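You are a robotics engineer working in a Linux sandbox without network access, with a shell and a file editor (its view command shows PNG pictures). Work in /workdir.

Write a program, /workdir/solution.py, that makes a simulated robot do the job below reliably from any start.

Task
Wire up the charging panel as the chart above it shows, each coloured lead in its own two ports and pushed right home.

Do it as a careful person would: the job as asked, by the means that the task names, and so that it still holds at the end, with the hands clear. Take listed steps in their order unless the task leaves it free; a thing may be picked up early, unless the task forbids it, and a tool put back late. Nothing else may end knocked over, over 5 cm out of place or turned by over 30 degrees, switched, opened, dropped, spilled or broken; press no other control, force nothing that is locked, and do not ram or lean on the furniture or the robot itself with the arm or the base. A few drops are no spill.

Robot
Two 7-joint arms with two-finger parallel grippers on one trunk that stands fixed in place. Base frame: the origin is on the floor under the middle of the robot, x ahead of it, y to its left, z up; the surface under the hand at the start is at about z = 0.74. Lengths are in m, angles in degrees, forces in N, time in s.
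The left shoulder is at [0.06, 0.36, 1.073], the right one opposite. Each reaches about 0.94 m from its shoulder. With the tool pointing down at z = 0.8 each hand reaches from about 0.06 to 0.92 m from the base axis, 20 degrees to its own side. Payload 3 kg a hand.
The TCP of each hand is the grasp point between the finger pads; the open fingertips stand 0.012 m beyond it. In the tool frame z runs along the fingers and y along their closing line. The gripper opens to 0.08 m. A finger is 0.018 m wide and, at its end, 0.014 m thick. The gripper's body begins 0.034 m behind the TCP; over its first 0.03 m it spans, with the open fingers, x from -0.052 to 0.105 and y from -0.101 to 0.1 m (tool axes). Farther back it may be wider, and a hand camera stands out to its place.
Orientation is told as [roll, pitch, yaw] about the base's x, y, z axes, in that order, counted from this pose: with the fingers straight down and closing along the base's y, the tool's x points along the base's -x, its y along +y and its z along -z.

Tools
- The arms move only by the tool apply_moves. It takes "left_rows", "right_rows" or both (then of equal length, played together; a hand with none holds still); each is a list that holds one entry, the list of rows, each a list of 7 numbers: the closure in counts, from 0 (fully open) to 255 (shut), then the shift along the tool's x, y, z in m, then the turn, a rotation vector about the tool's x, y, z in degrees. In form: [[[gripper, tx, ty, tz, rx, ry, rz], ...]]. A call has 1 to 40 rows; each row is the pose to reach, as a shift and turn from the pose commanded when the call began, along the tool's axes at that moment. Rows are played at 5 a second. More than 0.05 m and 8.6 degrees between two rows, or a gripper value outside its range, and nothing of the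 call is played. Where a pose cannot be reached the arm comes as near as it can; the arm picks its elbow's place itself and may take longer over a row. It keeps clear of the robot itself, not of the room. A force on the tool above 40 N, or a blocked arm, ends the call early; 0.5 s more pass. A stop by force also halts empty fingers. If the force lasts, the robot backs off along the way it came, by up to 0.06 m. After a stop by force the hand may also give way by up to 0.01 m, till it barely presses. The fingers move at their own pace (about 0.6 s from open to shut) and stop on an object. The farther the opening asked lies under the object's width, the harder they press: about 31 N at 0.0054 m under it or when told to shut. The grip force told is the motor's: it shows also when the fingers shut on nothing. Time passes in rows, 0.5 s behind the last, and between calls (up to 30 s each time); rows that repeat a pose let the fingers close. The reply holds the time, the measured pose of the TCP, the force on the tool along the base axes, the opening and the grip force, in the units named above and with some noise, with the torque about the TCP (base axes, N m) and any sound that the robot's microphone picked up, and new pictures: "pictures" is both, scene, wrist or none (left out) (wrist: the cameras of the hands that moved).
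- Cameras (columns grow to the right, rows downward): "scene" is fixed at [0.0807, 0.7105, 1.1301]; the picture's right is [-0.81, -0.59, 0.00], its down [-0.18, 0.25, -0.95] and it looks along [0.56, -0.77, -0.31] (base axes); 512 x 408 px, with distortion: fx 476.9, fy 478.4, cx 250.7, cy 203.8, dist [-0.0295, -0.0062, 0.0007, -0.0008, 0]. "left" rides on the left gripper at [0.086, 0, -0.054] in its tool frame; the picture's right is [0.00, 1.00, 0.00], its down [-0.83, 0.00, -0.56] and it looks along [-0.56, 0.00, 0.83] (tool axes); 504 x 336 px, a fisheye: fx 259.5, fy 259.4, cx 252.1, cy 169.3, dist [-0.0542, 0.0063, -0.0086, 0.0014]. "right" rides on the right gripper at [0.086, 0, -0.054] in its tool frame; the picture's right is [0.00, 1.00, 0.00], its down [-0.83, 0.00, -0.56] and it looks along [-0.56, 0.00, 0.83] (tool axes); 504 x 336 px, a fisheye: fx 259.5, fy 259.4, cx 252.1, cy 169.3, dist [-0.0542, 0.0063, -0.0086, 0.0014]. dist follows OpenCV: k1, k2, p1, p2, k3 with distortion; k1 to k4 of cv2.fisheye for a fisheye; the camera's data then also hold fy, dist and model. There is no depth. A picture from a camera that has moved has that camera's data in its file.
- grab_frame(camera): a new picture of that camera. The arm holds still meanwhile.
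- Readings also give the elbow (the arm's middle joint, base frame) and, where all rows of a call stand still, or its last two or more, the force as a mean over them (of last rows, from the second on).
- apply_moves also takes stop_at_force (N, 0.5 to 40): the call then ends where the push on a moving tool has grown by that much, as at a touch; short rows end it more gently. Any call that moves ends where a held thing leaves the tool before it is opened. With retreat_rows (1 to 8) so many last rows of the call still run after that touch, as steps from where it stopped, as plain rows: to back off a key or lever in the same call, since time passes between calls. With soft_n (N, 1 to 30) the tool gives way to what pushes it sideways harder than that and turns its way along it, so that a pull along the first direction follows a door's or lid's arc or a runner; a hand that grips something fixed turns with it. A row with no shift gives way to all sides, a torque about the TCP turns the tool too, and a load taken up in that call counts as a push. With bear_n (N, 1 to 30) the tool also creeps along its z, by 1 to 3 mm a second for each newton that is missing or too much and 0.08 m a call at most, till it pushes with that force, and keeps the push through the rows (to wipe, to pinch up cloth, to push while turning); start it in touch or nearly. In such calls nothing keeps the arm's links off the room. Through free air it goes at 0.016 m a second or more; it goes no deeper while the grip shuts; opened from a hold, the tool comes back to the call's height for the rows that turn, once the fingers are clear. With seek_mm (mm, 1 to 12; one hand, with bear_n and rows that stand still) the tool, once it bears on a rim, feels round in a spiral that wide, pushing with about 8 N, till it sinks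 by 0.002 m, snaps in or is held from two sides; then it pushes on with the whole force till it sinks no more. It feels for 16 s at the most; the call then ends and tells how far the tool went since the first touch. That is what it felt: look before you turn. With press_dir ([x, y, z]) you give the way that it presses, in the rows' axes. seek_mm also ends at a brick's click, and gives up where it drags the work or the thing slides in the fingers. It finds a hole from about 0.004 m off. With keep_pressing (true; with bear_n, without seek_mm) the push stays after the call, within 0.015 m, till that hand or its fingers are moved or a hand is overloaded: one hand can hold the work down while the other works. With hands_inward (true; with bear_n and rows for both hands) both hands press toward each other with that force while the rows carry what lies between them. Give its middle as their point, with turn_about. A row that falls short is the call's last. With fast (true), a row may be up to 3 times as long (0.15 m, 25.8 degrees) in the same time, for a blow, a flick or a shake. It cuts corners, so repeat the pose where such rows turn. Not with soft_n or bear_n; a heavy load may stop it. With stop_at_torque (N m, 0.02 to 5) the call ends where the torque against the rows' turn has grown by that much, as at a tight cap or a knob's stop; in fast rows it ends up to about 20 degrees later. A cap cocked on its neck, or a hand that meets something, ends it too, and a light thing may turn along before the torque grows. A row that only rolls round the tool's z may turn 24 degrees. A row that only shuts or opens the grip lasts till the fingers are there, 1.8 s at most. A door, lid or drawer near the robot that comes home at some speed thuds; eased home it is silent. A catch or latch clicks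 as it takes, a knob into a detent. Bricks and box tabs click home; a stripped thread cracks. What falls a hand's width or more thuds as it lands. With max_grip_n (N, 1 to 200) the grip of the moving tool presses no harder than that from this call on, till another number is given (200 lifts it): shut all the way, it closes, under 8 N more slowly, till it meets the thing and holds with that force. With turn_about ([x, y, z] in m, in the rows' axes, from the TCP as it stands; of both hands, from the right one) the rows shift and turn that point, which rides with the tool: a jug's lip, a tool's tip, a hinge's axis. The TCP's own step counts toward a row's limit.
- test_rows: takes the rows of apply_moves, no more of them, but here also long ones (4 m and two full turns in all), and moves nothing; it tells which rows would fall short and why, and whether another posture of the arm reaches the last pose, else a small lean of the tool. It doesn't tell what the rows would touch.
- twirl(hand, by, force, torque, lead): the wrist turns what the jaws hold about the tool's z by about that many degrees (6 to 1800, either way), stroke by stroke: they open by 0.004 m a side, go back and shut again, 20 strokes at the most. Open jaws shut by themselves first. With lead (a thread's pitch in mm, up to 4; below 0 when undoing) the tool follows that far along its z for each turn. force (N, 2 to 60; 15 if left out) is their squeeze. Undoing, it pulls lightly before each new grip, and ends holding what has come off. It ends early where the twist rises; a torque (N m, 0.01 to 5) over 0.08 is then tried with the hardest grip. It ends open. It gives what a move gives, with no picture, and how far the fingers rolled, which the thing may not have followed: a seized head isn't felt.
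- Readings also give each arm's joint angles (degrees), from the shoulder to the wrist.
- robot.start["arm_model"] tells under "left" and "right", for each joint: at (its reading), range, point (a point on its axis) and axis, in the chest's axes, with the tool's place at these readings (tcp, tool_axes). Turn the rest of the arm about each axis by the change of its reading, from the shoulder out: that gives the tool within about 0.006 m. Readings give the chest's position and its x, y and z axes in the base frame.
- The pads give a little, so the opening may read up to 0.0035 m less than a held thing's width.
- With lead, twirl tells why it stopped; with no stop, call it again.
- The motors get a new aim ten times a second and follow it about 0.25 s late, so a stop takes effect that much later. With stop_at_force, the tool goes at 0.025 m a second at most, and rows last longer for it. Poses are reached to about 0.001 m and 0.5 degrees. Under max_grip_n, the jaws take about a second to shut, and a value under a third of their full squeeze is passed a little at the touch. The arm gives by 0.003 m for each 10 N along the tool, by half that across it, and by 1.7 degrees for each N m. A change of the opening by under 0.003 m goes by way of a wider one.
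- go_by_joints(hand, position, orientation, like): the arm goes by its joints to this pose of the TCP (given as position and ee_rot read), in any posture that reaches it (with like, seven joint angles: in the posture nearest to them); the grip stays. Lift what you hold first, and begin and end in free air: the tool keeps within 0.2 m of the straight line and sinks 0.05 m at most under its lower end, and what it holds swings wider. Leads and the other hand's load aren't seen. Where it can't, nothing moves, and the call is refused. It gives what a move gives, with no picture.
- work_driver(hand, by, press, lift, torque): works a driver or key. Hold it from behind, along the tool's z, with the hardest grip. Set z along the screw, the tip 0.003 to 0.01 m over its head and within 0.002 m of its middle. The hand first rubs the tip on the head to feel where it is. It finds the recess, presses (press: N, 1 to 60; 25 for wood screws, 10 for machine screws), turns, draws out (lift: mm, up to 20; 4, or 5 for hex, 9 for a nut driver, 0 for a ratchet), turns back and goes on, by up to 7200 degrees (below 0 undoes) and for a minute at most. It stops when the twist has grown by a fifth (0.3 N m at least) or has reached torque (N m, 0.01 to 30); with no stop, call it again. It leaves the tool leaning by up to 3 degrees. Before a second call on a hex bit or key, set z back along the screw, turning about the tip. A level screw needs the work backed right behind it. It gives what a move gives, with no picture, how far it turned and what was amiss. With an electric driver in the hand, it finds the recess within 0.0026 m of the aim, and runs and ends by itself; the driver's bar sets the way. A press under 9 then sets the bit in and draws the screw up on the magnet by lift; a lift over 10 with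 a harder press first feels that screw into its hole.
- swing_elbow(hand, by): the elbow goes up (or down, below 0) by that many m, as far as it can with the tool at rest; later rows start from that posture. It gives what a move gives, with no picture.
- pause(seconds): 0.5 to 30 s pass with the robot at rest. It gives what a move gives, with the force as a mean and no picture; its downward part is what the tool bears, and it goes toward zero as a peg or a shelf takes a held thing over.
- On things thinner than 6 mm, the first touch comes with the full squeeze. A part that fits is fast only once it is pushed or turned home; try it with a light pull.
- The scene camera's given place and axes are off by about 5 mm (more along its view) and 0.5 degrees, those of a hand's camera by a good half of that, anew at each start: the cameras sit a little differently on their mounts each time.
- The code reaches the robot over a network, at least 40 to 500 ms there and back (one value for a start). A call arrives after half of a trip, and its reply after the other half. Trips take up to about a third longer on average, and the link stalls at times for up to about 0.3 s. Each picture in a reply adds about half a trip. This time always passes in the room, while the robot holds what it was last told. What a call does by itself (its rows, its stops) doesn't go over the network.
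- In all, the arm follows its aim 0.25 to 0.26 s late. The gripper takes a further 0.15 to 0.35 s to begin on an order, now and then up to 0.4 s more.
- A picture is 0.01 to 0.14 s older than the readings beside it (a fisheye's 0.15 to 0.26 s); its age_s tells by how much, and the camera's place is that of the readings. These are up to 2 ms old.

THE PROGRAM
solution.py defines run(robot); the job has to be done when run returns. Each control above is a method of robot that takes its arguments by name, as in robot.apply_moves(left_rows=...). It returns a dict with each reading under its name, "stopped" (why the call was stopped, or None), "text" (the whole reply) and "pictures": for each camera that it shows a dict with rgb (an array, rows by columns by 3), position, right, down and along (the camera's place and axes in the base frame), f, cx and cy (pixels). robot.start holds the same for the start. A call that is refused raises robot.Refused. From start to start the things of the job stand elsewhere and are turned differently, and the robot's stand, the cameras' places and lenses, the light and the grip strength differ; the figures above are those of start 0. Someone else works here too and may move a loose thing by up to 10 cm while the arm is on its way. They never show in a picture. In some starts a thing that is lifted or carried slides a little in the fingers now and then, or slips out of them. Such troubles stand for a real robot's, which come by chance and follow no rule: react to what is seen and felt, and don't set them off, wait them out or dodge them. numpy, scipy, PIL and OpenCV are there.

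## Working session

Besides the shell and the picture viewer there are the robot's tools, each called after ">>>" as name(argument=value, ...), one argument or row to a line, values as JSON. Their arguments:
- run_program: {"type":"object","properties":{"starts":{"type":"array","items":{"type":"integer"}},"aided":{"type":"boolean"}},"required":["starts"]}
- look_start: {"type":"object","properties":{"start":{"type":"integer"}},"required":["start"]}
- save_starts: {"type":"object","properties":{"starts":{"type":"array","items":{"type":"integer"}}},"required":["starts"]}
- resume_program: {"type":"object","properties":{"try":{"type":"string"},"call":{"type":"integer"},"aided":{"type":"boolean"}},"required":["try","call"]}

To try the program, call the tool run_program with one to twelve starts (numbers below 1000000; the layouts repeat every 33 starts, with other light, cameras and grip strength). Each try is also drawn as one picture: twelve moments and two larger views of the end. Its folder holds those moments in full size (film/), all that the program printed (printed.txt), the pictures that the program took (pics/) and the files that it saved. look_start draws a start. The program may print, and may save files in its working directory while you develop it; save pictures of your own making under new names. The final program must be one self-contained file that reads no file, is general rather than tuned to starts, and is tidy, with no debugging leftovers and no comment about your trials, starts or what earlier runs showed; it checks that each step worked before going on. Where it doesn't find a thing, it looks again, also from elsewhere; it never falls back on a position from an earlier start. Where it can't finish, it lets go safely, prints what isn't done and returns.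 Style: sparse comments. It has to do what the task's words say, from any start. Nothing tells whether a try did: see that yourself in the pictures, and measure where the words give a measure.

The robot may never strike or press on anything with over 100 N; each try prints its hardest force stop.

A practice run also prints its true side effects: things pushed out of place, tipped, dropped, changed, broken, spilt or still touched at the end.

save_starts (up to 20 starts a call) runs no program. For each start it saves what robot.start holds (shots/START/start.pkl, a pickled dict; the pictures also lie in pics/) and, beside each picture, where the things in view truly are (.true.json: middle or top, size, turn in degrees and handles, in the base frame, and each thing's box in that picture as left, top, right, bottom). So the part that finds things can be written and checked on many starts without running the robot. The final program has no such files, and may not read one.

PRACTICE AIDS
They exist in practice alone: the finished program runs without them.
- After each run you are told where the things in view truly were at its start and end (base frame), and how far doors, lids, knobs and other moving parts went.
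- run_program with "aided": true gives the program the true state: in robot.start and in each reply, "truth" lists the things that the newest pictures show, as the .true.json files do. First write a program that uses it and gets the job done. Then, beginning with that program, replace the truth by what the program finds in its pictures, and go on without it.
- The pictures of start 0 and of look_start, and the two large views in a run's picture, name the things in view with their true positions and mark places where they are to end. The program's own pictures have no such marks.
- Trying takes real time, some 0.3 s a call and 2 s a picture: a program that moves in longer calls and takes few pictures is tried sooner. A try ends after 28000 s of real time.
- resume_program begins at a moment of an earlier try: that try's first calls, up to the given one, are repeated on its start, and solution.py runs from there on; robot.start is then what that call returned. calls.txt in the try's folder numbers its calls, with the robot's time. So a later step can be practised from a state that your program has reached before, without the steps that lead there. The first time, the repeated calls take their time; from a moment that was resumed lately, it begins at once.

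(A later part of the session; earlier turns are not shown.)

```bash
cd /workdir && ls && wc -l src/* && cat src/a_head.py src/b_view.py
```

```text
build.sh
cam.py
dev.py
devwrap.py
exp
mont.py
pics
runs
shots
solution.py
src
start0
t_cal.py
t_det.py
t_fit.py
t_fit2.py
t_log.py
t_plan.py
t_show.py
v
   64 src/a_head.py
  163 src/b_view.py
  160 src/c_bench.py
  110 src/d_arms.py
  100 src/e_scene.py
  434 src/f_job.py
 1031 total
"""Wires the charging panel as its chart shows: every lead into its two ports, pushed home."""
from collections import Counter, namedtuple
from contextlib import suppress
from itertools import islice

import cv2
import numpy as np
from scipy.ndimage import distance_transform_edt, gaussian_filter1d, map_coordinates, maximum_filter
from scipy.optimize import least_squares, minimize
from scipy.spatial.transform import Rotation

HANDS = ("left", "right")
COLOURS = ("red", "blue", "yellow", "black")
SIDE = {"left": 1, "right": -1}
UP = np.array([0.0, 0.0, 1.0])
DOWN = np.diag([-1.0, 1.0, -1.0])
FULL_WIDTH = 0.08

# The panel: its ports along the face (from the middle of the row, leftmost first) and the chart behind it.
PORT_OFFSETS = np.array([0.2888, 0.2308, 0.1222, 0.0642, -0.0658, -0.1238, -0.2308, -0.2888])
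PORT_RADIUS = 0.0105
PORT_HEIGHT = 0.046
CHART_DEPTH = 0.109
CHART_HEIGHT = 0.289
CHART_OFFSETS = np.array([0.168, 0.125, 0.069, 0.026, -0.03, -0.073, -0.129, -0.172])
BOX_HEIGHT = 0.145
BASE_LIP = 0.022

# The part of the bench that is mapped, and the steps of the maps and of a traced cable.
BENCH_DEPTH = 0.48
BENCH_HALF = 0.41
CELL = 0.001
CABLE_STEP = 0.008

# A plug, along its axis from the middle of its body.
BODY_RADIUS = 0.0075
BODY_HALF = 0.016
SLEEVE_END = -0.026
PIN_END = 0.034

# Plugs are gripped at the back with a tilted hand, which keeps its body off the boxes when they are home.
TILT = 28.0
GRIP_BACK = 0.0125
PLUG_JAWS = 0.027
CABLE_JAWS = 0.018
FINGER = 0.014
TIP_HEIGHT = {0.0: 0.0123, TILT: 0.015}
TRAVEL_HEIGHT = 0.2
WORK_HALF = 0.43
MOST_STEPS = 30


def unit(degrees):
    return np.array([np.cos(np.radians(degrees)), np.sin(np.radians(degrees)), np.zeros_like(degrees)])


def wrap(degrees):
    return (degrees + 180.0) % 360.0 - 180.0


def turn(axis, degrees):
    return Rotation.from_euler(axis, degrees, degrees=True).as_matrix()


class View:
    """A hand camera's picture with its fisheye model, corrected by the camera's mounting error."""

    def __init__(self, picture, hand, mount):
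        self.hand = hand
        self.rgb = np.asarray(picture["rgb"], np.float32)
        self.focal = np.array([picture["f"], picture["fy"]])
        self.centre = np.array([picture["cx"], picture["cy"]])
        self.dist = np.asarray(picture["dist"], float)
        left, _, right = np.linalg.svd(np.array([picture["right"], picture["down"], picture["along"]], float))
        self.given = np.asarray(picture["position"], float), left @ right
        self.remount(mount)

    def remount(self, mount):
        position, axes = self.given
        self.position = position + axes.T @ mount[:3]
        self.axes = Rotation.from_rotvec(mount[3:]).as_matrix() @ axes

    def project(self, points):
        local = (np.asarray(points) - self.position) @ self.axes.T
        radius = np.hypot(local[..., 0], local[..., 1])
        angle = np.minimum(np.arctan2(radius, local[..., 2]), 1.3)
        sq, k = angle * angle, self.dist
        bent = angle * (1 + sq * (k[0] + sq * (k[1] + sq * (k[2] + sq * k[3]))))
        return local[..., :2] * (bent / np.maximum(radius, 1e-9))[..., None] * self.focal + self.centre

    def sees(self, pixels):
        """True inside the lens circle and clear of the hand's own fingers and body."""
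        rows, cols = self.rgb.shape[:2]
        u, v = pixels[..., 0], pixels[..., 1]
        inside = np.hypot(u - self.centre[0], v - self.centre[1]) < 0.95 * self.focal[0]
        return inside & (u > 2) & (u < cols - 3) & (v > 2) & (v < self.centre[1] + 0.24 * self.focal[1])

    def sample(self, points, image=None):
        pixels = self.project(points).astype(np.float32)
        image = self.rgb if image is None else image
        return cv2.remap(image, pixels[..., 0], pixels[..., 1], cv2.INTER_LINEAR, borderMode=cv2.BORDER_REPLICATE)


def grid(origin, across, down, cols, rows):
    """The points of a plane, laid out like a picture."""
    return origin + np.arange(cols)[None, :, None] * across + np.arange(rows)[:, None, None] * down


def disc_response(rgb, radius):
    """How much each pixel looks like the middle of an evenly coloured disc (radius in pixels)."""
    level = np.log(rgb + 8.0)
    half = int(1.5 * radius) + 1
    r = np.hypot(*np.mgrid[-half:half + 1, -half:half + 1]) / radius
    means, spread = [], 0.0
    for inner, outer in ((0.35, 0.85), (1.15, 1.45)):
        ring = np.clip(np.minimum(r - inner, outer - r) * radius + 0.5, 0, 1).astype(np.float32)
        ring /= ring.sum()
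        mean = cv2.filter2D(level, -1, ring)
        means.append(mean)
        spread = spread + np.sqrt(np.maximum(cv2.filter2D(level * level, -1, ring) - mean * mean, 0).sum(2))
    contrast = np.linalg.norm(means[0] - means[1], axis=2)
    return contrast / (contrast + spread + 0.05)


class Panel:
    """The row of ports: its middle and the heading that leads into them."""

    def __init__(self, x, y, z, heading):
        self.middle = np.array([x, y, z])
        self.heading = heading
        self.into, self.left = unit(heading), unit(heading + 90)
        self.ports = self.middle + PORT_OFFSETS[:, None] * self.left
        self.bench = z - PORT_HEIGHT

    def local(self, points):
        """(distance in front of the face, distance to the left, height over the bench)"""
        d = np.asarray(points) - self.middle
        return np.stack([-d @ self.into, d @ self.left, d[..., 2] + PORT_HEIGHT], -1)

    def world(self, out, left, height):
        return self.middle - out * self.into + left * self.left + (height - PORT_HEIGHT) * UP


def search_panel(views):
    """Sweeps upright planes through the room for the one on which the eight ports line up."""
    step, cols, rows = 0.003, 400, 44
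    shifts = np.round((PORT_OFFSETS[0] - PORT_OFFSETS) / step).astype(int)
    best = (0.0, None)
    for heading in (0, -4, 4, -8, 8, -12, 12):
        for x in np.arange(0.62, 0.93, 0.01):
            plane = grid(np.array([x, 0, 0.85]) + 0.6 * unit(heading + 90), -step * unit(heading + 90), -step * UP,
                         cols, rows)
            found = [maximum_filter(disc_response(v.sample(plane), PORT_RADIUS / step), 3) * v.sees(v.project(plane))
                     for v in views]
            found = np.mean(np.square(found), axis=0)
            score = sum(found[:, s:cols - shifts[-1] + s] for s in shifts) / len(shifts)
            row, col = np.unravel_index(score.argmax(), score.shape)
            if score[row, col] > best[0]:
                best = score[row, col], Panel(*(plane[row, col] - PORT_OFFSETS[0] * unit(heading + 90)), heading)
        if best[0] > 0.3:
            break
    return best


def sight_ports(view, panel, within):
    """(view, port, pixel) for every empty port that shows near where it is expected."""
    step, half = 0.0005, 64
    angles = np.radians(np.arange(0, 360, 10))
    circle = PORT_RADIUS * (np.cos(angles)[:, None] * panel.left + np.sin(angles)[:, None] * UP)
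    sightings = []
    for index, port in enumerate(panel.ports):
        sight = port - view.position
        if not view.sees(view.project(port + 1.3 * circle)).all() or sight @ panel.into < 0.5 * np.linalg.norm(sight):
            continue
        patch = grid(port + half * step * (panel.left + UP), -step * panel.left, -step * UP, 2 * half + 1, 2 * half + 1)
        response = disc_response(view.sample(patch), PORT_RADIUS / step)
        near = np.linalg.norm(patch - port, axis=2) < within
        peak = np.unravel_index((response * near).argmax(), response.shape)
        if response[peak] < 0.5:
            continue

        def rim(shift, start=patch[peak]):
            middle = start + 0.001 * (shift[0] * panel.left + shift[1] * UP)
            inner, outer = view.sample(middle + np.array([0.88 * circle, 1.12 * circle]))
            return -np.linalg.norm((inner - outer).mean(0))

        shift = minimize(rim, [0, 0], method="Nelder-Mead",
                         options={"initial_simplex": [[0, 0], [1, 0], [0, 1]], "xatol": 0.03, "fatol": 1e-2}).x
        sightings.append((view, index, view.project(patch[peak] + 0.001 * (shift[0] * panel.left + shift[1] * UP))))
    return sightings


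def adjust(sightings, panel, mounts):
    """Fits the panel's place and both cameras' mounting errors; returns them and the pixel errors."""
    usual = np.tile([0.003] * 3 + [0.005] * 3, 2)
    views = {view for view, _, _ in sightings}

    def errors(values):
        ports = Panel(*values[:4]).ports
        for view in views:
            view.remount(values[4:].reshape(2, 6)[HANDS.index(view.hand)])
        misses = [(view.project(ports[index]) - pixel) / 0.3 for view, index, pixel in sightings]
        return np.concatenate(misses + [values[4:] / usual])

    start = np.concatenate([panel.middle, [panel.heading], *(mounts[hand] for hand in HANDS)])
    fit = least_squares(errors, start, loss="soft_l1", x_scale=np.concatenate([[0.003] * 3, [0.5], usual]))
    misses = 0.3 * np.linalg.norm(errors(fit.x)[:-12].reshape(-1, 2), axis=1)
    return Panel(*fit.x[:4]), dict(zip(HANDS, fit.x[4:].reshape(2, 6))), misses




def read_chart(view, panel):
    """Each colour's two ports, from the row of dots on the chart; None unless every colour shows twice."""
    step = 0.002
    plane = grid(panel.world(-CHART_DEPTH, 0.23, CHART_HEIGHT + 0.04), -step * panel.left, -step * UP, 230, 75)
    rgb = view.sample(plane)
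    response = maximum_filter(disc_response(rgb, 0.008 / step) * view.sees(view.project(plane)), 3)
    shifts = np.round((CHART_OFFSETS[0] - CHART_OFFSETS) / step).astype(int)
    score = sum(response[:40, s:230 - shifts[-1] + s] for s in shifts)
    row, col = np.unravel_index(score.argmax(), score.shape)
    paper = np.percentile(rgb[row + 12:, col:col + shifts[-1]], 70, axis=(0, 1))
    dots = cv2.blur(rgb, (3, 3))[row, col + shifts] / paper
    inks = np.array([[0.85, 0.2, 0.2], [0.22, 0.42, 0.85], [0.98, 0.82, 0.2], [0.15, 0.15, 0.15]])
    misses = np.linalg.norm(dots[:, None] - inks, axis=2)
    chart = {colour: tuple(np.flatnonzero(misses.argmin(1) == i).tolist()) for i, colour in enumerate(COLOURS)}
    return chart if misses.min(1).max() < 0.35 and all(len(ports) == 2 for ports in chart.values()) else None
```

```bash
cd /workdir && cat src/c_bench.py src/d_arms.py
```

```text
class Layer:
    """One picture laid flat on the bench: how much of each lead's colour every spot holds (0 to 1)."""

    def __init__(self, view, panel):
        self.view, self.panel = view, panel
        points = bench_grid(panel, BODY_RADIUS)
        rgb = view.sample(points) + 4.0
        seen = view.sees(view.project(points))
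        wood = np.median(rgb[seen & on_bench(panel.local(points), 0.02)], axis=0)
        red, green, blue = np.moveaxis(rgb / wood, 2, 0)
        disc = cv2.getStructuringElement(cv2.MORPH_ELLIPSE, (31, 31))
        light = cv2.blur(cv2.morphologyEx(cv2.blur(green, (3, 3)), cv2.MORPH_CLOSE, disc), (9, 9))
        red, green, blue = red / light, green / light, blue / light
        bluish = np.clip(0.5 + 8 * np.maximum(blue - 1.0, blue - 1.75 * green), 0, 1)
        shares = {"red": (red - green) / 0.5, "blue": bluish * (blue - green) / 0.8, "yellow": (green - blue) / 0.7}
        shares["black"] = (1 - bluish) * (0.9 - red) / 0.55 - 2 * np.clip(shares["red"] - 0.15, 0, 1)
        self.shares = {colour: np.clip(share, 0, 1) for colour, share in shares.items()}
        self.seen = seen.astype(np.float32)

    def look_up(self, image, points):
        """The image's values along the lines of sight through these points."""
        eye, local = self.panel.local(self.view.position), self.panel.local(points)
        flat = eye + (local - eye) * ((eye[2] - BODY_RADIUS) / (eye[2] - local[..., 2:]))
        return at_cells(image, flat)


def bench_grid(panel, height):
    return grid(panel.world(0, BENCH_HALF, height), -CELL * panel.left, -CELL * panel.into,
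                round(2 * BENCH_HALF / CELL), round(BENCH_DEPTH / CELL))


def at_cells(image, local):
    cells = np.array([local[..., 0] / CELL, (BENCH_HALF - local[..., 1]) / CELL])
    return map_coordinates(image, cells.reshape(2, -1), order=1).reshape(local.shape[:-1])


def on_bench(local, margin):
    return (local[..., 0] > BASE_LIP + margin) & (np.abs(local[..., 1]) < BENCH_HALF - margin)


def merge(layers, height):
    """Colour maps of the bench at one height, each spot taken from the views most nearly above it."""
    panel = layers[0].panel
    points = bench_grid(panel, height)
    total, maps = 1e-9, dict.fromkeys(COLOURS, 0.0)
    for layer in layers:
        sight = np.linalg.norm(points - layer.view.position, axis=2)
        weight = (layer.look_up(layer.seen, points) > 0.99) * (0.3 / sight) ** 24
        total = total + weight
        for colour in COLOURS:
            maps[colour] = maps[colour] + weight * layer.look_up(layer.shares[colour], points)
    usable = on_bench(panel.local(points), 0.0)
    return {colour: (share / total * usable).astype(np.float32) for colour, share in maps.items()}


class Plug(namedtuple("Plug", "colour middle heading score")):
    """A plug: the middle of its body and the way its pin points."""

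    @property
    def axis(self):
        return unit(self.heading)

    def at(self, along):
        return self.middle + np.multiply.outer(along, self.axis)


def find_plugs(colour, share, panel):
    """The plug-shaped patches of a colour map, best first."""
    share = cv2.morphologyEx(share, cv2.MORPH_CLOSE, cv2.getStructuringElement(cv2.MORPH_ELLIPSE, (7, 7)))
    share = share / np.maximum(maximum_filter(cv2.blur(share, (5, 5)), 21), 0.45)
    body = [(a, b) for a in (-13, -7, 0, 7, 13) for b in (-5, 5)]
    beside = [(a, b) for a in (-12, -6, 0, 6, 12) for b in (-12, 12)]
    ends = [(22, -6), (22, 6), (24, -5), (24, 5), (-23, -9), (-23, 9), (-25, -8), (-25, 8)]
    tail, nose = [(-21, 0), (-24, -2), (-24, 2), (-30, 0), (-36, 0)], [(25, -3), (25, 3), (39, 0), (43, 0), (47, 0)]
    parts = [(body, 0.85), (beside, -0.5), (ends, -0.4), (tail, 0.15), (nose, -0.2)]
    spots = 0.001 * np.concatenate([part for part, _ in parts])
    weights = np.concatenate([[weight / len(part)] * len(part) for part, weight in parts])
    headings = np.arange(0, 360, 6)
    axes, sides = unit(headings).T, unit(headings + 90).T
    offsets = spots[None, :, :1] * axes[:, None] + spots[None, :, 1:] * sides[:, None]
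    rows, cols = np.nonzero(cv2.blur(share, (9, 9))[::2, ::2] > 0.55)
    middles = bench_grid(panel, BODY_RADIUS)[2 * rows, 2 * cols]
    scores = np.array([at_cells(share, panel.local(middle + offsets)) @ weights for middle in middles])
    plugs = []
    while scores.size and scores.max() > 0.5 and len(plugs) < 2:
        best, heading = np.unravel_index(scores.argmax(), scores.shape)
        plug = Plug(colour, middles[best], wrap(headings[heading]), scores.max())
        plugs.append(plug)
        apart = middles - plug.middle
        scores[(np.abs(apart @ plug.axis + 0.009) < 0.037) & (np.abs(apart @ unit(plug.heading + 90)) < 0.012)] = 0
    return plugs


def outline(plug, radius, eye):
    """Points on the edge of the plug's body as seen from a place, and the ways out of it there."""
    sight = (plug.middle - eye) / np.linalg.norm(plug.middle - eye)
    side = np.cross(sight, plug.axis)
    side /= np.linalg.norm(side)
    along, top = np.cross(side, sight), np.cross(side, plug.axis)
    top *= np.sign(top @ along)
    points = [plug.at(a) + s * radius * side for a in np.linspace(-0.011, 0.011, 7) for s in (-1, 1)]
    ways = [s * side for _ in range(7) for s in (-1, 1)]
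    for end in (-1, 1):
        for angle in np.radians([-44, -36, -28, 28, 36, 44] if end > 0 else [-52, -46, 46, 52]):
            rim = np.sin(angle) * side + np.cos(angle) * end * top
            points.append(plug.at(end * BODY_HALF) + 0.007 * rim)
            ways.append(end * along)
    return np.array(points), np.array(ways)


def fit_plug(plug, layers):
    """Moves a plug's outline onto its edges in the pictures. Its score becomes the part that fits."""
    def posed(values):
        return plug._replace(middle=0.001 * values[:3], heading=values[3])

    values = np.concatenate([1000 * plug.middle, [plug.heading, 7.0]])
    layers = [layer for layer in layers if layer.look_up(layer.seen, plug.at([-0.025, 0.025])).min() > 0.99]
    if not layers:
        return plug._replace(score=0.0)
    lying = 1000 * (layers[0].panel.bench + BODY_RADIUS)
    for reach in (0.007, 0.004, 0.003):
        steps, edges = np.linspace(-reach, reach, 29), []
        for layer in layers:
            eye = layer.view.position
            points, ways = outline(posed(values), 0.001 * values[4], eye)
            lines = points[:, None] + steps[:, None] * ways[:, None]
            share = layer.look_up(layer.shares[plug.colour], lines)
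            fall = gaussian_filter1d(-share, 0.0007 / (steps[1] - steps[0]), order=1) / (steps[1] - steps[0])
            edges.append((eye, fall.max(1) > 80, lines[np.arange(len(lines)), fall.argmax(1)] - eye))

        def errors(values):
            misses = []
            for eye, good, rays in edges:
                points, ways = outline(posed(values), 0.001 * values[4], eye)
                length = np.linalg.norm(points - eye, axis=1)
                miss = eye + rays * (length / np.linalg.norm(rays, axis=1))[:, None] - points
                misses.append(((miss * ways).sum(1) / (0.0003 + 0.002 * length))[good])
            return np.concatenate(misses + [[(values[2] - lying) / 1.5, (values[4] - 7.0) / 0.7]])

        fit = least_squares(errors, values, loss="soft_l1")
        values = fit.x
    return posed(values)._replace(score=np.sum(np.abs(fit.fun[:-2]) < 2) / sum(len(e[1]) for e in edges))


def trace(plug, maps, panel):
    """The cable's course from a plug's sleeve on, every CABLE_STEP; it may pass under other leads."""
    own = maps[plug.colour]
    others = np.max([share for colour, share in maps.items() if colour != plug.colour], axis=0)
    bends, ahead = np.arange(-36, 37, 3), np.linspace(0.5, 2.0, 4) * CABLE_STEP
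    course, heading, hidden = [plug.at(SLEEVE_END)], plug.heading + 180, 0
    while len(course) < 0.7 / CABLE_STEP and hidden < 5:
        lines = panel.local(course[-1] + unit(heading + bends).T[:, None] * ahead[:, None])
        found, covered = at_cells(own, lines).mean(1), at_cells(others, lines).mean(1)
        best = np.argmax(found + 0.15 * covered - (bends / 60) ** 2)
        hidden = 0 if found[best] > 0.15 else hidden + (1 if covered[best] > 0.25 else 2)
        heading += bends[best]
        course.append(course[-1] + CABLE_STEP * unit(heading))
    return np.array(course[:len(course) - 2])


class Trouble(Exception):
    """A step did not go as planned."""


class Pose(namedtuple("Pose", "position heading tilt")):
    """A hand's pose: the fingers point down, swung up toward the heading by the tilt."""

    @property
    def axes(self):
        return turn("z", self.heading) @ turn("y", -self.tilt) @ DOWN

    def shifted(self, shift):
        return self._replace(position=self.position + shift)


def wrist_heading(hand, heading):
    """The same heading, counted the way round that this wrist can turn."""
    return wrap(heading + 70 * SIDE[hand]) - 70 * SIDE[hand]


class Arms:
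    """Turns poses into rows, and keeps the newest readings and all that was heard."""

    def __init__(self, robot):
        self.robot = robot
        self.state = dict(robot.start)
        self.closure = dict.fromkeys(HANDS, 0.0)
        self.heard = []

    def axes(self, hand):
        return Rotation.from_euler("xyz", self.state[hand + "_ee_rot"], degrees=True).as_matrix() @ DOWN

    def pose(self, hand):
        axes = self.axes(hand)
        heading = wrist_heading(hand, np.degrees(np.arctan2(-axes[0, 1], axes[1, 1])))
        tilt = np.degrees(np.arctan2(axes[:, 2] @ unit(heading), -axes[2, 2]))
        return Pose(np.array(self.state[hand + "_position"], float), heading, tilt)

    def width(self, hand):
        return self.state[hand + "_width"]

    def between(self, hand, way, step, swing):
        """The poses on the way, at most a step and a swing apart."""
        poses, last = [], self.pose(hand)
        for goal in way:
            goal = goal._replace(heading=wrist_heading(hand, goal.heading))
            turning = np.hypot(goal.heading - last.heading, goal.tilt - last.tilt)
            count = int(max(np.linalg.norm(goal.position - last.position) / step, turning / swing)) + 1
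            poses += [Pose(*(a + (b - a) * (i + 1) / count for a, b in zip(last, goal))) for i in range(count)]
            last = goal
        return poses

    def rows(self, hand, poses):
        origin, axes = self.pose(hand).position, self.axes(hand)
        return [[self.closure[hand], *(axes.T @ (pose.position - origin)).tolist(),
                 *Rotation.from_matrix(axes.T @ pose.axes).as_rotvec(degrees=True).tolist()] for pose in poses]

    def play(self, rows, **options):
        reply = self.robot.apply_moves(**{hand + "_rows": [rows[hand]] for hand in rows}, **options)
        self.state.update(reply)
        self.heard += [line for line in reply["text"].splitlines() if "heard" in line]
        return reply

    def move(self, ways, step=0.035, swing=7.0, hold=0, pictures=None, **options):
        """Takes each hand along its list of poses; raises Trouble where it doesn't get there."""
        poses = {hand: self.between(hand, way, step, swing) for hand, way in ways.items()}
        count = max(map(len, poses.values())) + hold
        poses = {hand: way + way[-1:] * (count - len(way)) for hand, way in poses.items()}
        for first in range(0, count, 40):
            if pictures and first + 40 >= count:
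                options["pictures"] = pictures
            reply = self.play({hand: self.rows(hand, way[first:first + 40]) for hand, way in poses.items()}, **options)
            if reply["stopped"]:
                raise Trouble(reply["stopped"])
        return reply

    def reaches(self, hand, way):
        rows = self.rows(hand, self.between(hand, way, 0.15, 40.0))
        try:
            return "every row is in reach" in self.robot.test_rows(**{hand + "_rows": [rows]})["text"]
        except self.robot.Refused:
            return False

    def set_jaws(self, hand, width):
        self.closure[hand] = 255 * (1 - width / FULL_WIDTH)

    def jaws(self, hand, width):
        self.set_jaws(hand, width)
        self.play({hand: [[self.closure[hand], 0, 0, 0, 0, 0, 0]] * 3})
        return self.width(hand)

    def settle(self, hand, pose):
        """Lowers the fingers from just over a pose until their tips touch."""
        self.move({hand: [pose.shifted(0.006 * UP)]}, step=0.006, hold=1, stop_at_force=8)
        rows = self.rows(hand, self.between(hand, [pose.shifted(-0.003 * UP)], 0.001, 1.0))
        self.play({hand: rows}, stop_at_force=3)

    def grip(self, hand):
        self.closure[hand] = 255.0
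        self.play({hand: self.rows(hand, [self.pose(hand).shifted(0.0006 * UP)] * 4)})
        return self.width(hand)

    def press(self, hand, direction, force, **options):
        """Pushes along a direction; tells whether something snapped home."""
        before = len(self.heard)
        self.play({hand: [[self.closure[hand], 0, 0, 0, 0, 0, 0]] * 5}, bear_n=force,
                  press_dir=(self.axes(hand).T @ direction).tolist(), **options)
        return any("snap" in sound for sound in self.heard[before:])
```

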